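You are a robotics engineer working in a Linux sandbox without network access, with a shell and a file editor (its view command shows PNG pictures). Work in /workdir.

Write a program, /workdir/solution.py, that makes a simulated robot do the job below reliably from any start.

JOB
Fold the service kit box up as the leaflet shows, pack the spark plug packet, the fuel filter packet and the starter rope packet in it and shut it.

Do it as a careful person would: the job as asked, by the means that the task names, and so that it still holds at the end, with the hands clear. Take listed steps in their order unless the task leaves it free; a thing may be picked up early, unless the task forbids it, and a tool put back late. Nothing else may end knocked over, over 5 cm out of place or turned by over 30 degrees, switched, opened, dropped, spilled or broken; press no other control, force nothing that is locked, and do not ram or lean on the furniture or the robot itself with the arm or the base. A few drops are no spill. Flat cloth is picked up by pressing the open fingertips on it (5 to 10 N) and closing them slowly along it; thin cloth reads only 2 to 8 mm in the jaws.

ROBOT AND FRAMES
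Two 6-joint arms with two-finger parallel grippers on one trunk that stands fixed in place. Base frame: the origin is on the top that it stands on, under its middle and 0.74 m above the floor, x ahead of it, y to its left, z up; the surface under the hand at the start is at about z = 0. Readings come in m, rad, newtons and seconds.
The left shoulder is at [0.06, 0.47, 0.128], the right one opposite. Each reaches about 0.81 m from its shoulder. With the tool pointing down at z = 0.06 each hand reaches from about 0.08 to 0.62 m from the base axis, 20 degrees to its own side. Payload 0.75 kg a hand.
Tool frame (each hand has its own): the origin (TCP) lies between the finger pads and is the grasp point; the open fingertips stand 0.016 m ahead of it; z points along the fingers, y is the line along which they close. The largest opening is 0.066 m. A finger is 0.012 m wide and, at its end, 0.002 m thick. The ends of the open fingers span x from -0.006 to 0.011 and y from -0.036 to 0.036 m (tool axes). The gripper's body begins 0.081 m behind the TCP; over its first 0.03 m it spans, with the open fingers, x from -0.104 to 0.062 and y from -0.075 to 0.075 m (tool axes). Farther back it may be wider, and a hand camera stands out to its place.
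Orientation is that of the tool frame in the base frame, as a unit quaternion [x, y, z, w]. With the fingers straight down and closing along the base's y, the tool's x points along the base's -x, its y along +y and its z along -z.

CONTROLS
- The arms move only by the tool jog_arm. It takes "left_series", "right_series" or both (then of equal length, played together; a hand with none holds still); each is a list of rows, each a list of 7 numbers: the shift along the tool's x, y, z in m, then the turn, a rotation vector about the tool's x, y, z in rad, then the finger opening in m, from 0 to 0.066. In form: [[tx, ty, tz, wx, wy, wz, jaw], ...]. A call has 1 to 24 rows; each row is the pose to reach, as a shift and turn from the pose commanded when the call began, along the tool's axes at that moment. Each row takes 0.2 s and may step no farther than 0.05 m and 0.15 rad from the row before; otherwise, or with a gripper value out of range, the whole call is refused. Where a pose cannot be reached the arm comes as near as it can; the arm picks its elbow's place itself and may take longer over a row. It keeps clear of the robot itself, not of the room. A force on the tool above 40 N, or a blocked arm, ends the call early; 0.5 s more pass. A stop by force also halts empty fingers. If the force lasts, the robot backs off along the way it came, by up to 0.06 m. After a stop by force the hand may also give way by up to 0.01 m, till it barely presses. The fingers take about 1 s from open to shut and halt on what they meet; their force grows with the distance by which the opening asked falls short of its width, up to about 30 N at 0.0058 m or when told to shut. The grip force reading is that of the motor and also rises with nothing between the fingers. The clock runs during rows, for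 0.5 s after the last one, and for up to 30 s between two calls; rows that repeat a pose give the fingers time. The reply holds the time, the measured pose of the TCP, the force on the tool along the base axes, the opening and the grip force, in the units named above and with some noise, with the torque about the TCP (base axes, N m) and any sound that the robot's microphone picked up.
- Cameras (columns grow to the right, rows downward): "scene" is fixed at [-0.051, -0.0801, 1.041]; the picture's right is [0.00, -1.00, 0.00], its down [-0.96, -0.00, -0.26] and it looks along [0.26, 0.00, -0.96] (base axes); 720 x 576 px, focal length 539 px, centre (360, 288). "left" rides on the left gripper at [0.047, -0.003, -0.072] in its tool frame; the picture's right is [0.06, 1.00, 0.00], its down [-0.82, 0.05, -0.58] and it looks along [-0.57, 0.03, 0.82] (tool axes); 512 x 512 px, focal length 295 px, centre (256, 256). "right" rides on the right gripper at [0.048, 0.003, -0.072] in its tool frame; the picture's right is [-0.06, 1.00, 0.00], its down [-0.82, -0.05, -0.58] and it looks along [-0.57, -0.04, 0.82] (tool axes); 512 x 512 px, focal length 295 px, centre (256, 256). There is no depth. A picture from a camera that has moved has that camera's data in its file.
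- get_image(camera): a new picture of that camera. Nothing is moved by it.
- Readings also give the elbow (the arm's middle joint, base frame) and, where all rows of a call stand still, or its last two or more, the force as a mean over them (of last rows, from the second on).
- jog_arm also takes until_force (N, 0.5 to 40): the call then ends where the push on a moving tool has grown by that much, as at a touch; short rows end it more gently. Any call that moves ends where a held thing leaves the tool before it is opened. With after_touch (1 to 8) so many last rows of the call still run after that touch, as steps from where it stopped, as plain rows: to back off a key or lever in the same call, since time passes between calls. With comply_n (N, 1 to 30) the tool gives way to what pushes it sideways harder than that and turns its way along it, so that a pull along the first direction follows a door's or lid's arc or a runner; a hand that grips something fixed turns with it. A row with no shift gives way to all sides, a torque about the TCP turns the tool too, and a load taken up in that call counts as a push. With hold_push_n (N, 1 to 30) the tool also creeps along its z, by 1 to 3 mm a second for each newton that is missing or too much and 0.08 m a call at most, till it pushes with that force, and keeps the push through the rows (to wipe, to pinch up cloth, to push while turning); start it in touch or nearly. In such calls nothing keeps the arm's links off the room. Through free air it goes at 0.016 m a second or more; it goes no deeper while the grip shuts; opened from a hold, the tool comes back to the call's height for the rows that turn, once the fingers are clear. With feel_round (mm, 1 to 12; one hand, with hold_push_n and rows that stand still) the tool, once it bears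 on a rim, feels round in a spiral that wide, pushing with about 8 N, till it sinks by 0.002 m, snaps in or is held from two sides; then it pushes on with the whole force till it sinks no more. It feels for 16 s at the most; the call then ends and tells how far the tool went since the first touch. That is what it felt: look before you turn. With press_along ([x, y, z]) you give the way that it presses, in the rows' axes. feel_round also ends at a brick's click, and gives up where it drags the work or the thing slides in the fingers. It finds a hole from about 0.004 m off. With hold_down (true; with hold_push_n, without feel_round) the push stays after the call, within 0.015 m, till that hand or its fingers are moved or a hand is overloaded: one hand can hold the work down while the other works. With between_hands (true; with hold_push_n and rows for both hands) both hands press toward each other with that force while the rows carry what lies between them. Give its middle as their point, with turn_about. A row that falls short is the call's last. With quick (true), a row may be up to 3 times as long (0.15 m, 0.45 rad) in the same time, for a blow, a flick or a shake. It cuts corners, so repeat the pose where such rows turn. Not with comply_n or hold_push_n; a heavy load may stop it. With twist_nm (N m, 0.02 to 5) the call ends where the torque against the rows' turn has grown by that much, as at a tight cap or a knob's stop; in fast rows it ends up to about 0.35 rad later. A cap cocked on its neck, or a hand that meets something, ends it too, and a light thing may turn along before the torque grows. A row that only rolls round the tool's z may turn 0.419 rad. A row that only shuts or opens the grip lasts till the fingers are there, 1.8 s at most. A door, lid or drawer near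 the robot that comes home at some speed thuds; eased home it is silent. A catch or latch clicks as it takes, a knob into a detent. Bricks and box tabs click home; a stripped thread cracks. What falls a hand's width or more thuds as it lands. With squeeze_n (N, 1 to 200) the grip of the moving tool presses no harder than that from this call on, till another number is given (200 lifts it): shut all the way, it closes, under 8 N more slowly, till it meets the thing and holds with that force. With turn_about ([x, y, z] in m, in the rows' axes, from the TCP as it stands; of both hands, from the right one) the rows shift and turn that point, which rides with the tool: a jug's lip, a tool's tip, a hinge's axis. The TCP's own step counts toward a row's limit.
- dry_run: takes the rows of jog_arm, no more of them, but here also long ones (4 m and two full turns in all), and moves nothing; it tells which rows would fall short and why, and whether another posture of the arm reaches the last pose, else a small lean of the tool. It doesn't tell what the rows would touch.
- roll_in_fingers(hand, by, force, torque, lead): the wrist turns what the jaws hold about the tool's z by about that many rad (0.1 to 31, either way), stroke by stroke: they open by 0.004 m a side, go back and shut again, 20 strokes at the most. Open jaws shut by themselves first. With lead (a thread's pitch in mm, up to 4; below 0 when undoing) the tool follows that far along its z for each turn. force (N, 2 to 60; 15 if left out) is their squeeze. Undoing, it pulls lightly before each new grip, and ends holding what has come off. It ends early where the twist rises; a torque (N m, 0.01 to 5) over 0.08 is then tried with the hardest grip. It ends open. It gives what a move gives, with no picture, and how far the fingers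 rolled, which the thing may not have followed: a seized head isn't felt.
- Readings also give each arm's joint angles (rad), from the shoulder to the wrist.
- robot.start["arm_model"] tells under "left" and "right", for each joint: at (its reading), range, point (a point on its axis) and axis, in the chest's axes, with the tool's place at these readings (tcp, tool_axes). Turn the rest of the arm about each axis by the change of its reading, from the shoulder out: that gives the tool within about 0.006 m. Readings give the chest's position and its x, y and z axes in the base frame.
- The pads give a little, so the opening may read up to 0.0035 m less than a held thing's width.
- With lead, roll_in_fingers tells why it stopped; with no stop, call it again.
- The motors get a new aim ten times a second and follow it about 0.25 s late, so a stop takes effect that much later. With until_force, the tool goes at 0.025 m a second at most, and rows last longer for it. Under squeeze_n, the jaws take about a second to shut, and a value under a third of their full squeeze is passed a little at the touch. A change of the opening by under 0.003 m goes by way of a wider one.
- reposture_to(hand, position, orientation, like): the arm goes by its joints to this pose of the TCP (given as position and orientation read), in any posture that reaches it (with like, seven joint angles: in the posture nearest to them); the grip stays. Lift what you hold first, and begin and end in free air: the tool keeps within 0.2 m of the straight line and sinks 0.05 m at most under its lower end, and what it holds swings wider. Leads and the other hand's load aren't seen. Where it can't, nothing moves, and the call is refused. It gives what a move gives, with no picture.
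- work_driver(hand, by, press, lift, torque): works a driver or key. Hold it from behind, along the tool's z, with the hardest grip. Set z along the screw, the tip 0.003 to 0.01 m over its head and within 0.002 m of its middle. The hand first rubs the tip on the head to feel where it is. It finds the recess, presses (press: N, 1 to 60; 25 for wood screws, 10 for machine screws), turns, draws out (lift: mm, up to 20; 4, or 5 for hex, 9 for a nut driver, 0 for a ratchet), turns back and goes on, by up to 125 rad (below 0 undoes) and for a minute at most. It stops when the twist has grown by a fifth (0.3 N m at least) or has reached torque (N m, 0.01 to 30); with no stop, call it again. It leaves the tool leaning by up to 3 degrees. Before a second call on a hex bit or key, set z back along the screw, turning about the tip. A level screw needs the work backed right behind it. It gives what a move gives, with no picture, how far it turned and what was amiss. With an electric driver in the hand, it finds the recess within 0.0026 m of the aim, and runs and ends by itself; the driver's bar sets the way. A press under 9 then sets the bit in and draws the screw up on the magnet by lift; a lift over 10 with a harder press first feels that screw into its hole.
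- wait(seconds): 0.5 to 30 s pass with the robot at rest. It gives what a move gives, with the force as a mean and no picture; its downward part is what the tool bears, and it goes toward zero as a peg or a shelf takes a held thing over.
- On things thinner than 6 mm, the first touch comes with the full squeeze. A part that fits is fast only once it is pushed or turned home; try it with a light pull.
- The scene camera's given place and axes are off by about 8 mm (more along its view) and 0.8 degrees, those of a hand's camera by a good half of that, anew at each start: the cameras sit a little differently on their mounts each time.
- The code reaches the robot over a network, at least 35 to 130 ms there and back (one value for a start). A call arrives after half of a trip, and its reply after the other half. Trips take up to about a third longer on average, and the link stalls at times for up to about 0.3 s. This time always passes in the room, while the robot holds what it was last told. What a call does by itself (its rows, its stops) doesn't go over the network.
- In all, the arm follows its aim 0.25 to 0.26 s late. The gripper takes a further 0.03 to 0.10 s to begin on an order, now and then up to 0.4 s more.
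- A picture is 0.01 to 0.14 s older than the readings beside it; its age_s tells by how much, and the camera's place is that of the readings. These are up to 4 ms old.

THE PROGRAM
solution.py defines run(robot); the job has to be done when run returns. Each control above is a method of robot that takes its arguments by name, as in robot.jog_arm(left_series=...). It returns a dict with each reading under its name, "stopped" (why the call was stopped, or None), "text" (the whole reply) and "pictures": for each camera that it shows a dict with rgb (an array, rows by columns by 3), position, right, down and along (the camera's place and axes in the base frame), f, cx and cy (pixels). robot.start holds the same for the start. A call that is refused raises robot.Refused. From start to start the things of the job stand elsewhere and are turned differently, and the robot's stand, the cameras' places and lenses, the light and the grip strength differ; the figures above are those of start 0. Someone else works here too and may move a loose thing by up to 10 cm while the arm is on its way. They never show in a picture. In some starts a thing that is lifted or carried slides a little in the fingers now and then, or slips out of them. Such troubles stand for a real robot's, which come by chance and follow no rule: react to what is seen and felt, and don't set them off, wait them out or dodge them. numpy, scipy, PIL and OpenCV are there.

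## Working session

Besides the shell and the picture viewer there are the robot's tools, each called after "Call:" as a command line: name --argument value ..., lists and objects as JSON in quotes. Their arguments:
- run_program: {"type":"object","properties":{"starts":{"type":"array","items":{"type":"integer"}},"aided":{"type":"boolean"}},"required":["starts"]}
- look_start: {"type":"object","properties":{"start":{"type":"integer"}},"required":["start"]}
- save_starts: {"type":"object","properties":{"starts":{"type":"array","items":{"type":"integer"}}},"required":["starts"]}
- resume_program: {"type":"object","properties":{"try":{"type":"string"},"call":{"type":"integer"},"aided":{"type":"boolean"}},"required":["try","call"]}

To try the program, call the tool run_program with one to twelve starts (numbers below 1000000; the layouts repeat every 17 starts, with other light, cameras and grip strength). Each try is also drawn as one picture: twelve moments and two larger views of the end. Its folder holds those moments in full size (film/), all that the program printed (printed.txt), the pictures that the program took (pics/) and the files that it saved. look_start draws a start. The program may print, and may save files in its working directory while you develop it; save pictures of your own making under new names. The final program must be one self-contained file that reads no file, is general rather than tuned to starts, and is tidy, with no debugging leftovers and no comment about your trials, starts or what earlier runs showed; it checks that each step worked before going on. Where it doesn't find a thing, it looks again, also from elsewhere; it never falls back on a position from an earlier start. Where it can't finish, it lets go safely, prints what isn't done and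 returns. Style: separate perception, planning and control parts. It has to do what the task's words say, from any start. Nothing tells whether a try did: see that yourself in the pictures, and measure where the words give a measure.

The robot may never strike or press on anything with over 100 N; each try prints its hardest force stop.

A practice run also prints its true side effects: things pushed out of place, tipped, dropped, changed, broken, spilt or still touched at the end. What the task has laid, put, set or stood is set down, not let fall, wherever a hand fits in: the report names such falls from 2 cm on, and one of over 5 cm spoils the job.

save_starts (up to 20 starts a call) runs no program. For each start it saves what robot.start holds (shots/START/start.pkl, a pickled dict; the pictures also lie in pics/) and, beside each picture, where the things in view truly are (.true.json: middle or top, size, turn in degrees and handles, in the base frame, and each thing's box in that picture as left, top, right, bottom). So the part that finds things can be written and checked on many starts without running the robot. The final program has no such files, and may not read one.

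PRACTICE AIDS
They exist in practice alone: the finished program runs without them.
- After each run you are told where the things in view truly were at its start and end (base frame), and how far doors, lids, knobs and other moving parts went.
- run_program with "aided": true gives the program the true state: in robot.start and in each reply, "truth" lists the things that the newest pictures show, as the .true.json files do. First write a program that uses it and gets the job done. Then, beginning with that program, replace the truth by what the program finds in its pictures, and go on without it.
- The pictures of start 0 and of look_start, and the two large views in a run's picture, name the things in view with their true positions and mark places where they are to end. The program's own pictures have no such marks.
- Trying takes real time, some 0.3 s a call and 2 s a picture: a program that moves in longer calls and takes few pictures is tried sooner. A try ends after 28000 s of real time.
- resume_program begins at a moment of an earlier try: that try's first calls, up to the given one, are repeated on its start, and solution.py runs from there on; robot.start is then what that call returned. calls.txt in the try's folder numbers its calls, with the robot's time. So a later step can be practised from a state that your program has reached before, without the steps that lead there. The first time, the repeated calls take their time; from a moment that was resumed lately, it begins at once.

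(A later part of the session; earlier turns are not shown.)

```bash
cd /workdir; sed -n 250,599p src/60_job.py; cat dev/d.py
```

```text
                view = self.see(self.look_at(spots[attempt % 2], (0.17, 0.12)[len(views) > 1], tried, [hand]))
                fingers = self.estimator.fit_fingers(view)
                if not mounted and fingers.share > 0.8:
                    self.estimator.accept(fingers)
                    mounted = True
                fit = self.estimator.fit_carton(view)
                if fit.good and fit.share > 0.7:
                    self.estimator.accept(fit)
                    views.append(view)
                else:
                    self.find_carton()
            if mounted and len(views) >= 4:
                break
        self.park(hand)
        if len(views) < 2:
            raise Trouble("the %s camera does not show the carton" % hand)
        return views


# ======================================================================================
# Control: the job
# ======================================================================================


class Worker(Observer):
    """Does single steps on the carton and the packets."""

    def hover(self, hand, point):
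        """Take a hand to a waypoint over the carton, and see that the carton is still there."""
        before = self.place
        self.go(hand, placed(self.carton, [point])[0])
        self.estimator.loosen(0.002, 0.015, 0.01)
        sure = self.look(hand)
        if not sure:
            self.find_carton()
        if Planner.effort(Planner.moves(before, self.place)) > 0.018:
            raise Moved("the carton has moved")
        if not sure:
            self.go(hand, placed(self.carton, [point])[0])

    def miss(self, hand, point):
        """How far the tool is from a waypoint, along the carton's axes."""
        return transform(inverse(self.carton) @ self.servo.tool(hand), TIP) - transform(point.pose, TIP)

    @contextlib.contextmanager
    def touching(self, hand):
        try:
            yield
        except Trouble:
            self.back_off(hand)
            raise

    # ---- holding the carton down ----

    def press(self, hand, point):
        """Touch down lightly, then press from the height that was felt; gives the waypoint at that height."""
        self.play(hand, [Waypoint(raised(point.pose, 0.007), point.jaw), Waypoint(point.pose, point.jaw),
                         Waypoint(point.pose, point.jaw, -5 * EZ)], 0.006)
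        felt = self.miss(hand, point)[2]
        if abs(felt) > 0.006:
            raise Trouble("the %s hand did not come down on the card" % hand)
        point = point._replace(pose=raised(point.pose, felt))
        self.play(hand, [point._replace(force=-5 * EZ), point], onward=True)
        return point

    def hold(self, hand, T):
        self.hover(hand, Waypoint(raised(T, HOVER), 0.045))
        with self.touching(hand):
            self.play(hand, [Waypoint(raised(T, 0.014), 0.0)], free=True)
            self.press(hand, Waypoint(T, 0.0, bracing(NO_FORCE)))
        self.held = hand, T

    # ---- strokes ----

    def take_stance(self, stance):
        hand = stance.hand
        if not (self.holding(OTHER[hand]) and np.allclose(self.held[1], stance.hold) and self.servo.arms[OTHER[hand]].exact):
            self.let_go()
            self.park(hand)
            self.hold(OTHER[hand], stance.hold)
        self.hover(hand, stance.stroke.legs["hover"][0])

    def perform(self, step, stance):
        """Play the stroke; what has come of it is then unknown."""
        try:
            with self.touching(stance.hand):
                getattr(self, "_" + step.kind)(stance.hand, stance.stroke.legs)
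            self.estimator.expect_folds({name: angle for name, angle in step.shapes[-1].items() if angle != step.shapes[0][name]}, 0.06)
        finally:
            self.estimator.loosen(0.005, 0.04, 0.03)
            self.unknown = scans_after(step)

    def _lift(self, hand, legs):
        self.play(hand, legs["hover"] + legs["reach"][:1])
        self.play(hand, legs["reach"][1:], 0.003, onward=True)
        self.play(hand, legs["work"], onward=True)
        self.play(hand, legs["leave"], onward=True)

    def _fold(self, hand, legs):
        self.play(hand, legs["reach"])
        self.play(hand, legs["work"], 0.006, onward=True)
        self.play(hand, legs["back"] + legs["leave"], onward=True)

    def _pinch(self, hand, legs):
        self.play(hand, legs["reach"])
        if np.linalg.norm(self.miss(hand, legs["reach"][-1])) > 0.009:
            raise Trouble("the fingers did not get round the card")
        self.servo.grip(hand, 0.0, squeeze_n=12)
        self.play(hand, legs["work"])
        self.play(hand, legs["back"], onward=True)
        self.play(hand, legs["leave"], squeeze_n=200)

    def _roll(self, hand, legs):
        self.play(hand, legs["reach"])
        self.play(hand, legs["work"], 0.004, onward=True)
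        self.servo.grip(hand, 0.0)
        here = inverse(self.carton) @ self.servo.tool(hand)
        for _ in range(3):
            self.play(hand, [point._replace(pose=here) for point in legs["tuck"]], onward=True)
            if self.servo.arms[hand].jaw < 0.0105:
                break
            self.play(hand, [Waypoint(here, self.servo.arms[hand].jaw + 0.003)] * 3, onward=True)
            self.servo.grip(hand, 0.0)
        self.play(hand, legs["leave"], onward=True)

    def _latch(self, hand, legs):
        self.play(hand, legs["reach"], 0.008)
        self.play(hand, legs["work"], onward=True)
        self.play(hand, legs["leave"], onward=True)

    def _shut(self, hand, legs):
        self.play(hand, legs["reach"])
        self.play(hand, legs["work"], onward=True)
        self.play(hand, legs["tuck"], 0.005, onward=True)
        if self.miss(hand, legs["tuck"][-1])[2] > 0.0045:
            raise Trouble("the flap has come down on the front wall")
        self.let_go()
        self.play(hand, legs["home"], 0.005, onward=True)
        self.play(hand, legs["leave"], onward=True)

    # ---- sliding the carton ----

    def slide(self, goal):
        """Slide the carton to the planner's place number goal, in legs with a look after each."""
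        self.let_go()
        for _ in range(16):
            here = self.place
            route = self.planner.route(self.angles, here, goal)
            efforts = np.r_[0, np.cumsum(self.planner.effort(np.diff(route, axis=0)))]
            if efforts[-1] < 0.016:
                return
            room = self.planner.carton_clearance(self.angles, route[efforts < 0.2]).min()
            hand, handle, count = self.planner.slide_grip(self.angles, route[efforts < np.interp(room, [0.01, 0.05], [0.11, 0.22])])
            if hand is None:
                raise Trouble("no hand can slide the carton")
            self.park(OTHER[hand])
            with contextlib.suppress(Moved):
                self.hover(hand, handle.hover)
                try:
                    with self.touching(hand):
                        self._drag(hand, handle, route[:count] + np.outer(np.linspace(1, 0, count), Planner.moves(here, self.place)))
                finally:
                    if not self.look(hand):
                        self.find_carton()

    def _drag(self, hand, handle, route):
        grip = handle.grip
        if handle.pinch:
            self.play(hand, [grip])
            self.servo.grip(hand, 0.0)
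            carried = Waypoint(raised(grip.pose, 0.002), 0.0)
        else:
            carried = self.press(hand, grip)
        try:
            self.servo.move(hand, [placed(T, [carried])[0] for T in table_pose(*route.T)], 0.014, 0.1, onward=True)
        finally:
            self.estimator.place_carton(table_place(self.servo.tool(hand) @ inverse(grip.pose)), 0.008, 0.06)
        self.play(hand, [Waypoint(grip.pose, grip.jaw), handle.hover], 0.012)

    # ---- carrying packets ----

    def carry(self, name, goals, costs):
        """Take a packet to one of the goals (poses), or part of the way there."""
        self.let_go()
        if self.packet(name) is None or self.packet(name).doubt > 0.02:
            self.sight_packet(name)
        for _ in range(5):
            packet = self.packet(name)
            self.forget(name)
            plan = self.planner.carry(packet, goals, costs, self.obstacles())
            self.put_on_record(name, packet)
            if plan is None:
                raise Trouble("no hand can carry the %s packet" % name)
            hand, grasp, width, goal = plan
            self.park(OTHER[hand])
            self.go(hand, Waypoint(withdrawn(table_pose(*packet.place) @ grasp, 0.07), JAW_OPEN))
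            seen = self.note_packets(self.see(hand)).get(name)
            if not seen or seen.doubt > 0.008:
                self.sight_packet(name)
                if np.linalg.norm((self.packet(name).place - packet.place)[:2]) > 0.004:
                    continue
                seen = self.packet(name)
                self.go(hand, Waypoint(withdrawn(table_pose(*packet.place) @ grasp, 0.07), JAW_OPEN))
            turn = wrap(2 * (seen.place[2] - packet.place[2])) / 2
            self.put_on_record(name, seen)
            if np.linalg.norm((seen.place - packet.place)[:2]) < 0.015 and abs(turn) < 12 * DEG and seen.size == packet.size:
                start = raised(table_pose(*seen.place[:2], packet.place[2] + turn), CARD * (name in self.packed))
                return self._transfer(name, hand, start @ grasp, goal @ grasp, width, packet._replace(place=table_place(goal), doubt=0.01))
        raise Trouble("the %s packet does not lie still" % name)

    def _transfer(self, name, hand, start, goal, width, arrived):
        wide, narrow = (min(width + extra, JAW_OPEN) for extra in (0.02, 0.008))
        heights = [0.07 if gap_between(balls_of(T[None, :3, 3], 0.06), self.obstacles()) < 0 else 0.03 for T in (start, goal)]
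        self.forget(name)
        with self.touching(hand):
            self.servo.move(hand, [(withdrawn(start, 0.035), wide), (withdrawn(start, 0.008), wide), (start, wide)], 0.009)
            self.servo.grip(hand, 0.0, squeeze_n=18)
            if abs(self.servo.arms[hand].jaw - width - 0.001) > 0.007:
                raise Trouble("the fingers have missed the %s packet" % name)
            self.servo.carrying = True
            self.servo.move(hand, [(raised(start, heights[0]), 0.0)], 0.012)
            try:
                self.go(hand, Waypoint(raised(goal, heights[1]), 0.0), load=arrived.size[0] / 2 - 0.01)
            except NoWay:
                goal, arrived = start, arrived._replace(doubt=ROUGH)
            self.servo.move(hand, [(raised(goal, 0.012), 0.0)], 0.01)
            self.servo.move(hand, [(goal, 0.0), (goal, 0.0, -4 * EZ), (goal, 0.0, -4 * EZ)], 0.004, onward=True)
            if self.servo.arms[hand].jaw < width - 0.008:
                raise Trouble("the %s packet has slipped out" % name)
            self.servo.carrying, here = False, self.servo.tool(hand)
            self.servo.move(hand, [(here, narrow)] * 3 + [(raised(here, 0.07), narrow), (raised(here, 0.08), JAW_OPEN)], 0.012, squeeze_n=200)
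        self.put_on_record(name, arrived)
        seen = self.note_packets(self.see(hand)).get(name)
        if not seen or seen.doubt > 0.008:
            self.sight_packet(name)


class Job(Worker):
    """Decides from what is seen which step is due, till the box is shut."""

    ASIDE = 0.37        # beyond this y, a packet is out of the way of the folding
    PARKING = table_pose(*np.array(list(itertools.product((0.33, 0.42, 0.5), (0.44, 0.53), np.arange(12) * np.pi / 6))).T)

    def __init__(self, robot):
        super().__init__(robot)
        self.tries, self.shunned, self.done = Counter(), [], False

    @property
    def latched(self):
        return self.servo.clicks >= 2

    def work(self):
        self.get_bearings()
        troubles = 0
        while not self.done:
            try:
                self.next_step()
            except Trouble as trouble:
                troubles += 1
                print("Trying again, as %s." % trouble)
                if troubles > 30:
                    raise
                self.let_go()

    def attempt(self, what, limit):
        self.tries[what] += 1
        if self.tries[what] > limit:
            raise Stuck("%s has been tried too often" % what[1])

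    def next_step(self):
        if self.unknown:
            return self.measure()
        moves = [] if self.packed else next_moves(self.angles, self.tries, self.latched)
        astray = [name for name in PACKETS if name not in self.packed and (self.packet(name) is None or self.packet(name).place[1] < self.ASIDE)]
        unpacked = [name for name in PACKETS if name not in self.packed or not in_carton(self.packed[name])]
        if self.angles["lid"] > 84 * DEG:
            self.done = True
        elif moves and astray:
            name = min(astray, key=lambda name: self.tries["aside", name])
            self.attempt(("aside", name), 8)
            self.carry(name, self.PARKING, 0.5 * np.linalg.norm(self.PARKING[:, :2, 3] - [0.33, 0.44], axis=1))
        elif moves:
            self.fold(moves)
        elif unpacked:
            self.attempt(("pack", unpacked[0]), 8)
            self.estimator.loosen(0.002, 0.015)
            self.find_carton()
            goals, costs = slots(unpacked[0])
            self.carry(unpacked[0], self.carton @ goals, costs)
        else:
            self.fold([(shut_step, "lid")])

    def fold(self, moves):
        """Make the move that goes best from here, or slide the carton to where some do."""
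        options = [(Choices(maker(self.angles, name)), (maker, name)) for maker, name in moves]
        arrived = self.shunned and Planner.effort(Planner.moves(self.shunned[-1], self.place)) < 0.03
        stances = [self.planner.stance(choices, self.carton, self.held, self.tries[move]) for choices, move in options]
        stance, (choices, move) = max(zip(stances, options), key=lambda pair: pair[0].score + 0.3 * (pair[1][1][0] is fold_step))
        if stance.score > (0.2 if arrived else 0.4):
            self.take_stance(stance)
            self.attempt(move, 7)
            self.shunned = self.shunned[-1:]
            self.perform(choices.step, stance)
            return
        self.attempt(("slide", "sliding the carton"), 24)
        self.let_go()
        for enough in (0.4, 0.2):
            goal = self.planner.best_place(self.angles, self.place, self.agenda(options), self.shunned + [self.place], enough)
            if goal is not None:
                self.shunned.append(self.planner.places[goal])
                return self.slide(goal)
        self.shunned.append(self.place)
        raise Trouble("no place suits the next step")

    def agenda(self, options):
        """The groups of tasks that are due, as far ahead as is worth planning for."""
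        angles, tries, latched = self.angles, Counter(self.tries), self.latched
        for _ in range(3):
            tasks = [[choices] + ([Choices(fold_step(choices.step.shapes[-1], name))] if maker is lift_step else [])
                     for choices, (maker, name) in options]
            yield tasks
            before, kind = angles, options[0][0].step.kind
            for task in tasks:
                angles = {**angles, **{name: angle for name, angle in task[-1].step.shapes[-1].items() if angle != before[name]}}
            if kind == "shut":
                return
            latched = latched or kind in ("roll", "latch")
            options = [(Choices(maker(angles, name)), (maker, name)) for maker, name in next_moves(angles, tries, latched) or [(shut_step, "lid")]]

    def clear_away(self):
        with contextlib.suppress(Trouble):
            self.let_go()
        for hand in HANDS + HANDS:
            with contextlib.suppress(Trouble):
                self.park(hand)

    def undone(self):
        folding = not self.packed and next_moves(self.angles, self.tries, self.latched)
        return ", ".join(["folding the box up"] * bool(folding) + ["packing the %s packet" % name for name in PACKETS if name not in self.packed]
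                         + ["shutting the box"] * (not self.done))


def run(robot):
    job = Job(robot)
    try:
        job.work()
    except (Trouble, Stuck) as trouble:
        print("Giving up, as %s." % trouble)
    job.clear_away()
    print("Not done: %s." % job.undone() if job.undone() else "The box is folded, packed and shut.")
# dev wrapper round Job: logs against the truth, saves views and snapshots
import sys,pickle,os,time,glob,traceback
import core
from core import *
np.set_printoptions(precision=0,suppress=True,linewidth=250)
SHORT=lambda k:''.join(w[0] for w in k.split()).upper() if ' ' in k else k
class Proxy:
    def __init__(s,r,n=0):
        s._r=r; s.start=r.start; s.Refused=r.Refused; s.n=n; s.t=0; s.truth={}; s.log=open('log.pkl','ab'); s.take(r.start)
    def take(s,r):
        s.t=r.get('t',s.t)
        for t in r.get('truth') or []: s.truth[t['name'].replace('service kit box ','').replace('lid wing','wing').replace('lid flap','flap')]=dict(t,n=s.n)
    def __getattr__(s,name):
        def f(**k):
            s.n+=1
            try: r=getattr(s._r,name)(**k)
            except s.Refused as e: print('   [%d] REFUSED'%s.n,name,str(e)[:150]); raise
            s.take(r)
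            for key in r:
                if not key.startswith(('left_','right_','chest','stopped')) and 'joints allow' not in key and 'stops so far' not in key and key not in('text','t','truth','pictures','taken'): print('   [%d]'%s.n,key[:150],str(r[key])[:100])
            if r['stopped']: print('   [%d] STOP'%s.n,r['stopped'][:110])
            pickle.dump((s.n,name,k,{a:b for a,b in r.items() if a not in('pictures','text')}),s.log); s.log.flush()
            return r
        return f
class D(Job):
    def __init__(s,robot,snap=None):
        st=pickle.load(open('/workdir/runs/%s/snap%d.pkl'%snap,'rb')) if snap else None
        s.r=Proxy(robot,st['n'] if st else 0)
        if st: s.r.start=dict(s.r.start,pictures={})
        Job.__init__(s,s.r); s.resumed=bool(st); s.seen={}; s.shown=[]
        if st:
            s.estimator.__dict__.update(st['E']); s.room.__dict__.update(st['room']); s.r.truth=st['truth']; s.servo.clicks=st['clicks']
            for h in HANDS: s.servo.arms[h].__dict__.update(st['arms'][h])
            s.__dict__.update(st['job']); s.views={c:View(c,*a) for c,a in st['views'].items()}
    def pack(s,v):
        g=v.given; return dict(rgb=v.rgb,position=g[:3,3],right=g[:3,0],down=g[:3,1],along=g[:3,2],f=v.f,cx=v.centre[0]+.5,cy=v.centre[1]+.5),v.joints,v.tool
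    def snap(s):
        pickle.dump(dict(n=s.r.n,E=s.estimator.__dict__,room=s.room.__dict__,truth=s.r.truth,clicks=s.servo.clicks,arms={h:s.servo.arms[h].__dict__ for h in HANDS},
            job={k:v for k,v in s.__dict__.items() if k not in('r','estimator','room','servo','planner','views','resumed')},views={c:s.pack(s.views[c]) for c in HANDS}),open('snap%d.pkl'%s.r.n,'wb'))
    def say(s,*a): print('%d t%d c%d'%(s.r.n,s.r.t,time.process_time()),*a,flush=True)
    def get_bearings(s):
        if s.resumed: return
        Job.get_bearings(s); T=s.r.truth; e=lambda p,k:(np.array(p[:2])-T[k]['centre'][:2])*1e3 if k in T and p is not None else None
        s.say('BEARINGS box',s.place*[1e3,1e3,1/DEG],s.err(),'leaf',e(s.room.leaflet,'box leaflet'),*[(k[:4],(p.place[:2]*1e3).round().tolist(),str(e(p.place,k+' packet'))) for k,p in s.room.packets.items()],'tips',*[p*1e3 for p in s.room.trinkets])
    def err(s):
        b=s.r.truth.get('service kit box'); return b and 'e%s'%(Planner.moves(np.array([*b['centre'][:2],b['yaw']*DEG]),s.place)*[1e3,1e3,1/DEG])+(' tilt%d'%b['tilt'] if b['tilt']>2 else '')
    def folds(s):
        T=s.r.truth; out=[]
        for k,a in s.angles.items():
            t=T.get(k,{}).get('now'); a=a/DEG
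            if (abs(a)>2.5 or abs(t or 0)>2.5) and (k in s.shown or abs(a-s.seen.get(k,0))>3.5 or t is not None and abs(t-a)>6 and T[k]['n']==s.r.n): s.seen[k]=a; out.append('%s%.0f'%(SHORT(k),a)+('' if t is None or abs(t-a)<2.5 else '(%s%.0f)'%('' if T[k]['n']==s.r.n else '~',t)))
        return ' '.join(out)
    def see(s,cam):
        v=Job.see(s,cam); cv2.imwrite('c%03d_%s.jpg'%(s.r.n,cam),v.rgb[:,:,::-1],[1,95]); p=s.pack(v); p[0].pop('rgb')
        pickle.dump(dict(p=p,cam=cam,E=s.estimator.__dict__,truth=s.r.truth,scans=s.unknown),open('w%03d.pkl'%s.r.n,'wb')); return v
    def look(s,cam):
        f=Job.look(s,cam)
        if not f: s.say('   look failed',cam)
        return f
    def measure(s):
        n=s.r.n; s.shown=list(s.unknown)
        try: Job.measure(s)
        finally: s.say(getattr(s,'last',''),'(%d)'%((s.r.n-n)//2),'->',s.folds(),s.err())
    def next_step(s):
        if not s.unknown:
            s.snap()
            if s.until and s.until(s): raise SystemExit
        Job.next_step(s)
    def perform(s,step,st):
        s.last='%s %s @%d %s %.2f/%.2f'%(step.kind.upper(),SHORT(step.panel),s.r.n,st.hand[0],st.score,st.stroke.cost); Job.perform(s,step,st)
    until=None
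    def slide(s,goal):
        s.say('SLIDE',s.place*[1e3,1e3,1/DEG],'->',s.planner.places[goal]*[1e3,1e3,1/DEG]); Job.slide(s,goal)
    def _drag(s,hand,handle,route):
        Job._drag(s,hand,handle,route); s.say('   drag',hand[0],'pinch'*handle.pinch,s.place*[1e3,1e3,1/DEG])
    def _transfer(s,name,hand,start,goal,width,arrived):
        n=s.r.n; Job._transfer(s,name,hand,start,goal,width,arrived); p=s.packed.get(name) or s.room.packets.get(name); t=s.r.truth.get(name+' packet')
        s.say('CARRY',name,'@%d'%n,hand[0],'lean%.0f'%(np.arccos(-start[2,2])/DEG),start[:2,3]*1e3,'->','in'*(name in s.packed),p.place*[1e3,1e3,1/DEG],t and (s.packet(name).place[:2]-t['centre'][:2])*1e3)
    def sight_packet(s,name):
        s.say('   sight',name); Job.sight_packet(s,name)
    def find_carton(s,*a):
        n=s.r.n; Job.find_carton(s,*a)
        if s.r.n>n+1: s.say('   found carton',s.err())
def which(robot,snaps):
    for run,n in snaps:
        st=pickle.load(open('/workdir/runs/%s/snap%d.pkl'%(run,n),'rb'))
        if all(np.abs(st['arms'][h]['read_pose'][:3,3]-robot.start[h+'_position']).max()<.002 for h in HANDS): return run,n
    raise ValueError('no such snapshot')
def go(robot,snap=None,cls=D,until=None):
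    if isinstance(snap,list): snap=which(robot,snap)
    cls.until=staticmethod(until) if until else None
    core.Job=lambda r:cls(r,snap)
    try: core.run(robot)
    except SystemExit: pass
    except Exception: print(traceback.format_exc()[-1500:])
```

```bash
cd /workdir; cat dev/tl.py dev/tl2.py dev/ed.py dev/an.py; cat src/20_perception.py
```

```text
from d import *
import time
st=pickle.load(open('/workdir/runs/065_start6/snap415.pkl','rb'))
E=Estimator(); E.__dict__.update(st['E']); R=Room(); R.__dict__.update(st['room']); Pn=Planner(R,E)
A=E.angles
for name,ang in (('flap',A),('left wing',{**A,'left wing':0}),('left side',FLAT),('inner wall',{**A,'front wall':0,'wall top':0,'inner wall':0,'left wing':0,'right wing':0})):
    t=time.time(); ch=Choices(lift_step(ang,name)); gaps=Pn.carton_clearance(ang,Pn.places); pl=Pn.places[gaps>.008]; pl=pl[np.random.default_rng(0).permutation(len(pl))[:500]]
    sc=Pn.survey(ch,pl); best=np.argsort(-sc)[:12]
    print(name,len(ch.holds),'pair max',ch.pair_ratings.max(1).round(2).tolist(),'share',(sc>.4).mean(),(sc>.7).mean(),[round(Pn.stance(ch,table_pose(*pl[k])).score,2) for k in best],'%.0fs'%(time.time()-t))
from d import *
import time
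st=pickle.load(open('/workdir/runs/065_start6/snap415.pkl','rb'))
E=Estimator(); E.__dict__.update(st['E']); R=Room(); R.__dict__.update(st['room']); Pn=Planner(R,E)
A=E.angles; np.set_printoptions(precision=2)
for ys in ((168,),(150,),(140,)):
    step=lift_step(A,'flap')._replace(holds=flat_holds((-70,-35,0,35,70),ys))
    ch=Choices(step); gaps=Pn.carton_clearance(A,Pn.places); pl=Pn.places[gaps>.008]; pl=pl[np.random.default_rng(0).permutation(len(pl))[:500]]
    sc=Pn.survey(ch,pl); best=np.argsort(-sc)[:4]
    print(ys,ch.stroke_ratings,(sc>.4).mean(),(sc>.6).mean(),[round(float(Pn.stance(ch,table_pose(*pl[k])).score),2) for k in best])
    tot=np.minimum(ch.pair_ratings,ch.hold_ratings)-ch.hold_costs-ch.stroke_costs[:,None]
    for idx in np.argsort(-tot,axis=None)[:4]:
        i,j=np.unravel_index(idx,tot.shape); print('  ',i,transform(ch.holds[j],TIP)*1e3,ch.holds[j][:3,2],'pair %.2f hold %.2f steady %.2f'%(ch.pair_ratings[i,j],ch.hold_ratings[j],ch._steadiness(ch.keys[i])[j]))
G,P,T,S,L,V,J=('/workdir/src/%s.py'%n for n in ('10_geometry','20_perception','25_things','30_strokes','40_planner','50_servo','60_job'))
def sub(path, old, new, count=1):
    s=open(path).read(); assert s.count(old)>=1, (path, old[:70]); open(path,'w').write(s.replace(old,new,count))
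def between(path, a, b, new):
    s=open(path).read(); i=s.index(a); j=s.index(b,i+1); open(path,'w').write(s[:i]+new+s[j:])
# an.py run a b [hands]: fingertips and forces in the box frame, with the true folds
from lg import *
import glob
np.set_printoptions(precision=0,suppress=True,linewidth=250)
SHORT=lambda k:''.join(w[0] for w in k.split()).upper() if ' ' in k else k
nm=lambda t:t['name'].replace('service kit box ','').replace('lid wing','wing').replace('lid flap','flap')
def est(run,n):
    ws=sorted(glob.glob('/workdir/runs/%s/w*.pkl'%run)); ws=[w for w in ws if int(w[-7:-4])<=n] or ws[:1]
    E=Estimator(); E.__dict__.update(pickle.load(open(ws[-1],'rb'))['E']); return E
def report(run,a,b,hands=None):
    last={}; prev={}
    for n,name,k,r in logs(run):
        T={nm(t):t for t in r.get('truth') or []}; ch=[]
        for key,t in T.items():
            if 'now' in t and abs(t['now']-last.get(key,0))>1.5: ch.append('%s%.0f'%(SHORT(key),t['now'])); last[key]=t['now']
        if 'service kit box' in T: box=T['service kit box']
        if not(a<=n<=b) or 'left_position' not in r: continue
        E=est(run,n); C=E.carton; out=[]
        for h in HANDS:
            if (hands and h[0] not in hands) or (not hands and h+'_series' not in k): continue
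            P=pose(r[h+'_position'],Rotation.from_quat(r[h+'_orientation']).as_matrix()); q=np.delete(r[h+'_joint angles'],2)
            L=inverse(C)@E.corrected(h,q,P); w=r[h+'_grip_width']
            tips=[transform(L,fingertip(s,w))*1e3 for s in ((1,-1) if w>.004 else (0,))]
            out.append('%s%d %s F%s'%(h[0],len(k.get(h+'_series',[])),''.join(map(str,tips)),-C[:3,:3].T@r[h+'_contact_force']))
        mv=(inverse(C)@table_pose(*box['centre'][:2],box['yaw']*DEG)); mv=table_place(mv)*[1e3,1e3,1/DEG]
        print(n,' | '.join(out),'box%s'%mv,('tilt%d'%box['tilt'])*(box['tilt']>1),' '.join(ch),(r['stopped'] or '')[8:40],r.get('heard') or '')
if __name__=='__main__': report(sys.argv[1],int(sys.argv[2]),int(sys.argv[3]),*sys.argv[4:])
# ======================================================================================
# Perception: the carton, and with it the errors of the arms and cameras
# ======================================================================================


class View:
    """One picture with its camera's data as given, and the maps drawn from it."""

    DIRECTIONS = 8

    def __init__(self, camera, picture, joints=None, tool=None):
        self.camera, self.joints, self.tool = camera, joints, tool
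        axes = np.column_stack([picture["right"], picture["down"], picture["along"]])
        self.given = pose(picture["position"], Rotation.from_matrix(axes).as_matrix())
        self.f, self.centre = picture["f"], np.array([picture["cx"], picture["cy"]]) - 0.5
        self.rgb = np.ascontiguousarray(picture["rgb"])
        self.size = np.array(self.rgb.shape[1::-1])
        r, g, b = self.logarithms(1.5)
        brightness, tint = self.rgb.max(2), np.maximum(np.abs(r - b), 1.6 * np.abs(r - g))
        self.robot = grown(opened((brightness < 72) & (tint < 0.33) | (brightness < 120) & (tint < 0.21), 2), 3)
        # wood, paper and robot are alike in this mix of colours, in any light; card stands out
        yellowness = 2 * g - r - b
        self.card = (yellowness > np.percentile(yellowness, 25) + 0.06) & (r - g > 0.03) & ~self.robot

    def logarithms(self, blur):
        return np.moveaxis(np.log(cv2.GaussianBlur(np.float32(self.rgb), (0, 0), blur) + 10), 2, 0)

    def edge_distances(self):
        """For each direction, the distance from each pixel to the nearest edge on card that runs across that direction."""
        r, g, b = self.logarithms(0.7)
        dx, dy = (cv2.Sobel(np.dstack([(r + g) / 2, 2 * (g - b), 0 * b]), -1, *order, scale=125) for order in ((1, 0), (0, 1)))
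        edges = (cv2.Canny(np.int16(dx), np.int16(dy), 28, 55, L2gradient=True) > 0) & grown(self.card, 3)
        doubled = np.arctan2(2 * (dx * dy).sum(2), (dx * dx - dy * dy).sum(2))
        return np.array([cv2.distanceTransform(np.uint8(~(edges & (np.cos(doubled - 2 * np.pi * k / self.DIRECTIONS) > 0.72))), cv2.DIST_L2, 3)
                         for k in range(self.DIRECTIONS)], np.float16)

    def project(self, eye, points):
        """Pixels of points seen from the camera pose eye; points behind it land far outside."""
        p = (points - eye[:3, 3]) @ eye[:3, :3]
        return np.where(p[..., 2:] > 0.01, self.f * p[..., :2] / np.maximum(p[..., 2:], 0.01) + self.centre, -1e4)

    def on_plane(self, eye, pixels, z):
        rays = lifted((np.asarray(pixels, float) - self.centre) / self.f, 1.0) @ eye[:3, :3].T
        return eye[:3, 3] + rays * (z - eye[2, 3]) / np.minimum(rays[..., 2:], -1e-3)

    def shows(self, pixels, border=3):
        return ((pixels > border) & (pixels < self.size - 1 - border)).all(-1)

    def cells(self, pixels):
        """Rows and columns of pixels, and which of them are in the picture and not on the robot."""
        columns, rows = np.moveaxis(np.clip(pixels + 0.5, 0, self.size - 1).astype(int), -1, 0)
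        return rows, columns, self.shows(pixels) & ~self.robot[rows, columns]

    def votes(self, mask, pixels):
        """1 for pixels in the mask, -1 for others, and 0 for those that cannot be seen."""
        rows, columns, clear = self.cells(pixels)
        return (2.0 * mask[rows, columns] - 1) * clear

    def edge_votes(self, pixels, normals, within):
        """Like votes, for lying within so many pixels of an edge that runs across normals."""
        rows, columns, clear = self.cells(pixels)
        directions = np.round(np.arctan2(normals[..., 1], normals[..., 0]) * self.DIRECTIONS / np.pi).astype(int) % self.DIRECTIONS
        return (1 - 1.6 * np.minimum(np.float32(self.edge_distances[directions, rows, columns]) / within, 1) ** 2) * clear

    def pose_jacobian(self, eye, points):
        """Change of each pixel with a small shift and turn of the camera along its own axes."""
        x, y, z = ((points - eye[:3, 3]) @ eye[:3, :3]).T
        x, y, o = x / z, y / z, np.zeros_like(z)
        return self.f * np.stack([np.stack([-1 / z, o, x / z, x * y, -1 - x * x, y], -1),
                                  np.stack([o, -1 / z, y / z, 1 + y * y, -x * y, -x], -1)], 1)

    def find_steps(self, pixels, normals, reach):
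        """Distance along each normal to the likeliest step in colour, and how clear that step is."""
        offsets = np.arange(-reach - 1.5, reach + 1.6, 0.5)
        lines = (pixels[:, None] + offsets[:, None] * normals[:, None])[:, :, None] + np.outer([-2, 0, 2], [-1, 1]) * normals[:, None, None, ::-1]
        lines = np.float32(lines).reshape(len(pixels), -1, 2)
        colours = cv2.remap(np.float32(self.rgb), lines[..., 0], lines[..., 1], cv2.INTER_LINEAR, borderMode=cv2.BORDER_REPLICATE)
        values = colours.reshape(len(pixels), -1, 3, 3).mean(2) @ np.array([[0.25, 0.25, 0], [0.5, 0.5, -1.2]]).T
        steps = np.linalg.norm(values[:, 2:] - values[:, :-2], axis=-1) / (values[..., 0].mean(1, keepdims=True) + 10)
        before, here, after, offsets = steps[:, :-2], steps[:, 1:-1], steps[:, 2:], offsets[2:-2]
        appeal = np.where((here >= before) & (here > after), np.minimum(here, 0.25), 0) * np.exp(-2 * (offsets / reach) ** 2)
        best = np.arange(len(pixels)), appeal.argmax(1)
        curve = np.minimum(before[best] - 2 * here[best] + after[best], -1e-6)
        return offsets[best[1]] + 0.25 * np.clip((before[best] - after[best]) / curve, -1, 1), here[best] * (appeal[best] > 0)


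def grown(mask, pixels):
    return cv2.dilate(np.uint8(mask), np.ones((2 * pixels + 1,) * 2)) > 0


def opened(mask, pixels):
    return cv2.morphologyEx(np.uint8(mask), cv2.MORPH_OPEN, np.ones((2 * pixels + 1,) * 2)) > 0


def nudge(step):
    return pose(step[:3], rotation(step[3:]))


def pose_step(A, B):
    D = inverse(A) @ B
    return np.r_[D[:3, 3], rotation_vector(D[:3, :3])]


Edges = namedtuple("Edges", "points panels pixels normals weights")


def projected(view, eye, points, tangents, panels):
    """Edge points as they lie in the picture; points that crowd together in it weigh less."""
    pixels = view.project(eye, points)
    along = view.project(eye, points + Shape.SPACING * tangents) - pixels
    return Edges(points, panels, pixels, unit(along[..., ::-1] * [1, -1]), np.minimum(np.linalg.norm(along, axis=-1) / 4, 1))


def chosen(edges, which):
    return Edges(*(column[which] for column in edges))


def _blank_lines(spacing):
    """Points on both borders of each cut edge and each crease: position, tangent, panel's number, and the side of the crease."""
    rows = []
    for number, (name, panel) in enumerate(PANELS.items()):
        lines = [(panel.cut, z, 0) for z in (0.0, CARD) if panel.cut]
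        if panel.parent:
            axis = HINGE_AXES[name][:2]
            span = (panel.outline - panel.hinge[:2])[(panel.outline - panel.hinge[:2]) @ panel.outward[:2] < 0.002] @ axis
            lines += [([panel.hinge[:2] + np.outer([span.min(), span.max()], axis)], CARD / 2, side) for side in (1, -1)]
        for segments, z, side in lines:
            points, tangents = along_segments(segments, spacing)
            rows.append(np.column_stack([lifted(points, z), lifted(tangents, 0.0), np.tile([number, side], (len(points), 1))]))
    rows = np.vstack(rows)
    return rows[:, :3], rows[:, 3:6], rows[:, 6].astype(int), rows[:, 7]


def _blank_map():
    """The number of the panel at each square millimetre of the flat blank."""
    grid = (np.stack(np.meshgrid(np.arange(600), np.arange(600), indexing="ij"), -1) - 299.5) / 1000
    numbers = np.full((600, 600), -1, np.int8)
    for number, panel in enumerate(PANELS.values()):
        numbers[inside_outline(panel.outline, grid)] = number
    return numbers


class Shape:
    """The carton at given fold angles, as a camera would see it."""

    SPACING = 0.004
    POINTS, TANGENTS, OWNERS, CREASE_SIDES = _blank_lines(SPACING)
    OUTWARD = np.array([panel.outward for panel in PANELS.values()])[OWNERS]
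    MAP = _blank_map()
    GROUND = lifted(np.stack(np.meshgrid(np.arange(-0.18, 0.181, 0.012), np.arange(-0.2, 0.301, 0.012)), -1).reshape(-1, 2), 0.0)

    def __init__(self, angles):
        self.folds, self.poses = np.array([angles[name] for name in PANELS]), np.array(list(panel_poses(angles).values()))

    def hides(self, eye, points):
        """Which points have a panel between them and the camera."""
        local = (np.vstack([eye[:3, 3], points]) - self.poses[:, None, :3, 3]) @ self.poses[:, :3, :3] - CARD / 2 * EZ
        panels, crossing = np.nonzero(local[:, :1, 2] * local[:, 1:, 2] < 0)
        a, b = local[panels, 0], local[panels, crossing + 1]
        x, y = np.clip((a + (b - a) * a[:, 2:] / (a[:, 2:] - b[:, 2:]))[:, :2] * 1000 + 300, 0, 599).astype(int).T
        return np.bincount(crossing[self.MAP[x, y] == panels], minlength=len(points)) > 0

    def edges(self, view, eye, names=PANELS):
        """The cut edges and bent creases of the named panels that the camera sees."""
        half = self.folds[self.OWNERS] / 2
        keep = np.array([name in names for name in PANELS])[self.OWNERS] & ((self.CREASE_SIDES == 0) | (np.abs(half) > 12 * DEG))
        half, sides, poses = half[keep, None], self.CREASE_SIDES[keep, None], self.poses[self.OWNERS[keep]]
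        corner = CARD / 2 / np.where(sides * half > 0, np.maximum(np.cos(half), 0.5), 1)
        flat = self.POINTS[keep] + sides * corner * (self.OUTWARD[keep] * np.sin(half) + EZ * np.cos(half))
        points, tangents = (np.einsum("nij,nj->ni", poses[:, :3, :3], vectors) for vectors in (flat, self.TANGENTS[keep]))
        edges = projected(view, eye, points + poses[:, :3, 3], tangents, self.OWNERS[keep])
        edges = chosen(edges, view.cells(edges.pixels)[2])
        return chosen(edges, ~self.hides(eye, edges.points))

    @classmethod
    def support(cls, view, eye, folds, name):
        """For each row of fold angles, how much of a panel's cut edges lies on edges in the picture."""
        own = np.flatnonzero((cls.OWNERS == NUMBERS[name]) & (cls.CREASE_SIDES == 0))[::3]
        T = panel_pose(dict(zip(PANELS, folds.T)), name)
        points, tangents = (vectors[own] @ np.swapaxes(T[:, :3, :3], 1, 2) for vectors in (cls.POINTS, cls.TANGENTS))
        edges = projected(view, eye, points + T[:, None, :3, 3], tangents, None)
        return (np.maximum(view.edge_votes(edges.pixels, edges.normals, 4), -0.1) * edges.weights).sum(1)

    def probes(self, eye):
        """Points that must show card (sign 1), and points of the table round about that must not (sign -1)."""
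        faces = np.vstack([transform(T, lifted(FACE_POINTS[name], CARD / 2)) for T, name in zip(self.poses, PANELS)])
        ground = self.GROUND[~self.hides(eye, self.GROUND)]
        ground = ground[cdist(ground[:, :2], faces[::3, :2]).min(1) < 0.05]
        return np.vstack([faces, ground]), np.r_[np.ones(len(faces)), -np.ones(len(ground))]

    def levers(self, edges):
        """How each edge point moves with each fold angle."""
        axes = np.array([T[:3, :3] @ HINGE_AXES[name] for T, name in zip(self.poses, PANELS)])
        hinges = np.array([transform(T, panel.hinge) for T, panel in zip(self.poses, PANELS.values())])
        return np.cross(axes, edges.points[:, None] - hinges) * CARRIES.T[edges.panels, :, None]


def scan_folds(sightings, angles, scans):
    """The folds that lay the edges of some panels best on those in the pictures, and whether they stand out from all others.
    sightings are views with the cameras' poses in the carton's frame; scans gives each panel's range, parents first.
    A beam search that ignores what is hidden is followed by a closer look at its best finds."""
    def votes_for(folds):
        shape, votes = Shape(dict(zip(PANELS, folds))), np.zeros(len(PANELS))
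        for view, eye in sightings:
            edges = shape.edges(view, eye, moving)
            votes += np.bincount(edges.panels, view.edge_votes(edges.pixels, edges.normals, 3) * edges.weights, len(PANELS))
        return votes.sum()

    beam, scores, moving = np.array([[angles[name] for name in PANELS]]), np.zeros(1), set().union(*map(family, scans))
    for name, (low, high) in scans.items():
        grid = np.arange(low, high, {"back wall": 1, "lid": 1, "wall top": 14}.get(name, 1.5) * DEG)
        beam, scores = np.repeat(beam, len(grid), 0), np.repeat(scores, len(grid))
        beam[:, NUMBERS[name]] = np.resize(grid, len(beam))
        own = family(name).difference(*(family(other) for other in scans if other in family(name) - {name}))
        for (view, eye), part in itertools.product(sightings, own):
            scores += np.concatenate([Shape.support(view, eye, folds, part) for folds in np.array_split(beam, 1 + len(beam) // 2000)])
        beam, scores = (column[np.argsort(-scores)[:500]] for column in (beam, scores))
    corners = np.concatenate([panel_pose(dict(zip(PANELS, beam.T)), name) @ lifted(lifted(PANELS[name].outline, 0.0), 1.0).T for name in scans], -1)
    finds = [0]
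    for k in range(len(beam)):
        if len(finds) < 60 and np.abs(corners[finds] - corners[k]).max((1, 2)).min() > 0.0025:
            finds.append(k)
    votes = np.array([votes_for(beam[k]) for k in finds])
    best = finds[votes.argmax()]
    rival = np.where(np.linalg.norm(corners[finds] - corners[best], axis=1).max(1) > 0.01, votes, 0).max()
    return {name: beam[best, NUMBERS[name]] for name in scans}, 0.9 * votes.max() > rival + 10


def _finger_edges():
    """Outline of the open fingertips in the tool frame, running so that the picture's normals point away from them."""
    lines = [((8.5, 33, 15.5), (-1.5, 33, 15.5)), ((-2, 33, 13), (-6.8, 33, -14)), ((13.2, 43.6, -8.3), (8.7, 35, 14.3))]
    return along_segments([np.array(line[::-s]) * [1e-3, s * 1e-3, 1e-3] for s in (-1, 1) for line in lines], 0.001)


class Fit(namedtuple("Fit", "state covariance matched share")):
    """A proposed estimate, and the number and share of edge points that bear it out."""

    @property
    def good(self):
        return self.matched > 35 and self.share > 0.5


class Estimator:
    """Kalman filter over the arms' joint offsets, the cameras' mounting errors, and the carton's place and fold angles."""

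    OFFSETS = {"left": slice(0, 6), "right": slice(12, 18)}
    MOUNT = {"left": slice(6, 12), "right": slice(18, 24), "scene": slice(24, 30)}
    CARTON, FOLDS = slice(30, 33), slice(33, 33 + len(PANELS))
    PICTURE_NOISE = np.r_[[0.0006] * 3, [0.0025] * 3] ** 2
    FINGER_EDGES = _finger_edges()

    def __init__(self):
        arm = [0.015, 0.012, 0.012, 0.04, 0.04, 0.04, 0.004, 0.004, 0.006, 0.007, 0.007, 0.007]
        self.covariance = np.diag(np.array(arm + arm + [0.008, 0.008, 0.016, 0.012, 0.012, 0.012, 1, 1, 1] + [0.001] * len(PANELS)) ** 2)
        self.state = np.zeros(len(self.covariance))

    @property
    def carton(self):
        return table_pose(*self.state[self.CARTON])

    @property
    def angles(self):
        return self._angles(self.state)

    def _angles(self, state):
        return dict(zip(PANELS, state[self.FOLDS]))

    def doubt(self, name):
        """Standard deviation of a fold."""
        parts = [self.FOLDS.start + NUMBERS[part] for part in folded(name, 0)]
        return np.sqrt(self.covariance[np.ix_(parts, parts)].sum())

    def offsets(self, hand):
        return self.state[self.OFFSETS[hand]]

    def corrected(self, hand, joints, read_pose, state=None):
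        """True pose of something on the hand whose pose is read as read_pose."""
        offsets = (self.state if state is None else state)[self.OFFSETS[hand]]
        return forward(hand, joints + offsets) @ inverse(forward(hand, joints)) @ read_pose

    def eye(self, view, state=None):
        """True pose of the view's camera in the base frame."""
        state = self.state if state is None else state
        eye = view.given @ nudge(state[self.MOUNT[view.camera]])
        return eye if view.camera == "scene" else self.corrected(view.camera, view.joints, eye, state)

    def carton_eye(self, view, state):
        return inverse(table_pose(*state[self.CARTON])) @ self.eye(view, state)

    # ---- what is known without looking ----

    def _assume(self, indices, values, spreads):
        self.state[indices] = values
        self.covariance[indices, :] = self.covariance[:, indices] = 0
        self.covariance[indices, indices] = np.square(spreads)

    def place_carton(self, place, shift, turn):
        """Take a new guess at the carton's place, that uncertain and unrelated to all else."""
        self._assume(np.r_[self.CARTON], place, [shift, shift, turn])

    def expect_folds(self, angles, spread):
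        for name, angle in angles.items():
            self._assume(self.FOLDS.start + NUMBERS[name], angle, spread)

    def loosen(self, shift, turn, fold=0.0):
        """The carton may have moved by about so much; a crease that has been bent may have, too."""
        folds = fold * np.where(np.abs(self.state[self.FOLDS]) > 2 * DEG, 1, 0.3) * (np.arange(len(PANELS)) > 0)
        self.covariance[30:, 30:] += np.diag(np.r_[shift, shift, turn, folds] ** 2)

    # ---- what the pictures tell ----

    def _eye_jacobian(self, predict, view, state):
        eye, H = predict(view, state), np.zeros((6, len(state)))
        for k in np.r_[self.OFFSETS.get(view.camera, slice(0, 0)), self.MOUNT[view.camera], self.CARTON]:
            H[:, k] = pose_step(eye, predict(view, state + 1e-5 * (np.arange(len(state)) == k))) / 1e-5
        return H

    def _aligned(self, view, predict, points, telling, score):
        """The state that best lays a model on the picture, by a narrowing random search over what is uncertain of the camera's pose.
        score rates many tries at the pixels of points, given their blur; telling are those that the search is laid out for."""
        eye, draw, size = predict(view, self.state), np.random.default_rng(0), len(self.state)
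        root = np.linalg.cholesky(self.covariance + 1e-12 * np.eye(size))
        eye_moves = self._eye_jacobian(predict, view, self.state) @ root
        ways = np.linalg.svd((view.pose_jacobian(eye, telling) @ eye_moves).reshape(-1, size), full_matrices=False)[2][:6]
        moves, pixels = view.pose_jacobian(eye, points) @ eye_moves @ ways.T, view.project(eye, points)
        best, scatter = np.zeros(6), np.eye(6) * 2.0
        for _ in range(8):
            tries = np.vstack([best, draw.multivariate_normal(best, scatter, 400)])
            shifts = np.einsum("nij,kj->kni", moves, tries, optimize=True)
            blur = np.sqrt(np.median(shifts.var(0).sum(-1)))
            elite = tries[np.argsort((tries ** 2).sum(1) - score(pixels + shifts, blur))[:30]]
            best, scatter = elite[0], np.cov(elite.T) + 0.05 * scatter
            if blur < 2:
                break
        return self.state + root @ ways.T @ best

    def _refined(self, view, state, predict, edges_of):
        """Iterated Kalman update from the distances between the model's edges and the picture's, which has a small error
        of its own in the camera's pose."""
        n, jacobian = len(state), self._eye_jacobian(predict, view, state)
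        x, mean, prior = np.r_[state, np.zeros(6)], np.r_[self.state, np.zeros(6)], np.diag(np.r_[np.zeros(n), 1 / self.PICTURE_NOISE])
        prior[:n, :n] = np.linalg.inv(self.covariance)
        for reach in (6, 4, 3, 3, 2.5, 2.5):
            eye = predict(view, x[:n]) @ nudge(x[n:])
            edges, levers = edges_of(eye, x[:n])
            if not len(edges.points):
                return Fit(self.state, self.covariance, 0, 0)
            misses, clearness = view.find_steps(edges.pixels, edges.normals, reach)
            own = np.einsum("ni,nij->nj", edges.normals, view.pose_jacobian(eye, edges.points))
            J = np.hstack([own @ jacobian, own])
            J[:, self.FOLDS] = -np.einsum("nj,nkj->nk", own[:, :3], levers @ eye[:3, :3])
            found = edges.weights * np.clip(clearness / 0.05 - 0.8, 0, 1)
            weights = 0.15 * found / (max(0.6, reach / 3) ** 2 + misses ** 2)
            information = prior + J.T @ (J * weights[:, None])
            x = x + np.linalg.solve(information, prior @ (mean - x) + J.T @ (weights * misses))
        matched = found @ (np.abs(misses) < 1)
        return Fit(x[:n], np.linalg.inv(information)[:n, :n], matched, matched / (edges.weights.sum() + 1))

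    def fit_fingers(self, view):
        """What the outline of the open fingertips tells of a hand camera's mounting."""
        def predict(view, state):
            return inverse(view.tool) @ view.given @ nudge(state[self.MOUNT[view.camera]])

        def edges_of(eye, state):
            edges = projected(view, eye, *self.FINGER_EDGES, np.zeros(len(self.FINGER_EDGES[0])))
            return edges, np.zeros((len(edges.points), len(PANELS), 3))

        def score(pixels, blur):
            outside, inside = (light[view.cells(pixels + side * np.clip(blur / 2, 2.5, 9) * edges.normals)[:2]] for side in (1, -1))
            return np.clip((outside - inside) / 0.35, -1, 1).sum(-1)

        edges, light = edges_of(predict(view, self.state), None)[0], np.minimum(view.logarithms(1.0)[0], np.log(130))
        return self._refined(view, self._aligned(view, predict, edges.points, edges.points, score), predict, edges_of)

    def fit_carton(self, view, unknown=()):
        """What the view would make of the estimate, going by all panels but the unknown ones and those that hang on them."""
        def edges_of(eye, state):
            shape = Shape(self._angles(state))
            edges = shape.edges(view, eye, set(PANELS).difference(*map(family, unknown)))
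            return edges, shape.levers(edges)

        def score(pixels, blur):
            return (view.edge_votes(pixels[:, :len(steady.points)], steady.normals, max(2.0, 0.3 * blur)) @ steady.weights
                    + 0.5 * view.votes(view.card, pixels[:, len(steady.points):]) @ signs)

        eye = self.carton_eye(view, self.state)
        steady, (probes, signs) = edges_of(eye, self.state)[0], Shape(self.angles).probes(eye)
        inside = view.shows(view.project(eye, probes), -40)
        steady = chosen(steady, slice(None, None, 1 + len(steady.points) // 250))
        probes, signs = (column[inside][::1 + inside.sum() // 350] for column in (probes, signs))
        state = self.state if len(steady.points) < 12 else self._aligned(
            view, self.carton_eye, np.vstack([steady.points, probes]), steady.points, score)
        return self._refined(view, state, self.carton_eye, edges_of)

    def confirm(self, views, names):
        """Take over what the views tell, if two or more of them bear out the estimate and fix the folds of these panels."""
        trial, good = copy.deepcopy(self), 0
        for view in views:
            fit = trial.fit_carton(view)
            if fit.good:
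                trial.accept(fit)
                good += 1
        sure = good >= 2 and all(trial.doubt(name) < 2 * DEG for name in names if name != "wall top")
        if sure:
            self.accept(trial)
        return sure

    def sensitivity(self, view, tool, name):
        """By how many pixels, all told, a panel's edges would move with its fold, were the view's camera riding on the pose tool."""
        eye, shape = inverse(self.carton) @ tool @ inverse(view.tool) @ view.given, Shape(self.angles)
        edges = shape.edges(view, eye, {name})
        moves = np.einsum("nij,nj->ni", view.pose_jacobian(eye, edges.points)[..., :3], shape.levers(edges)[:, NUMBERS[name]] @ eye[:3, :3])
        return np.sqrt(edges.weights @ (moves * edges.normals).sum(1) ** 2)

    def accept(self, fit):
        self.state, self.covariance = fit.state, (fit.covariance + fit.covariance.T) / 2
```

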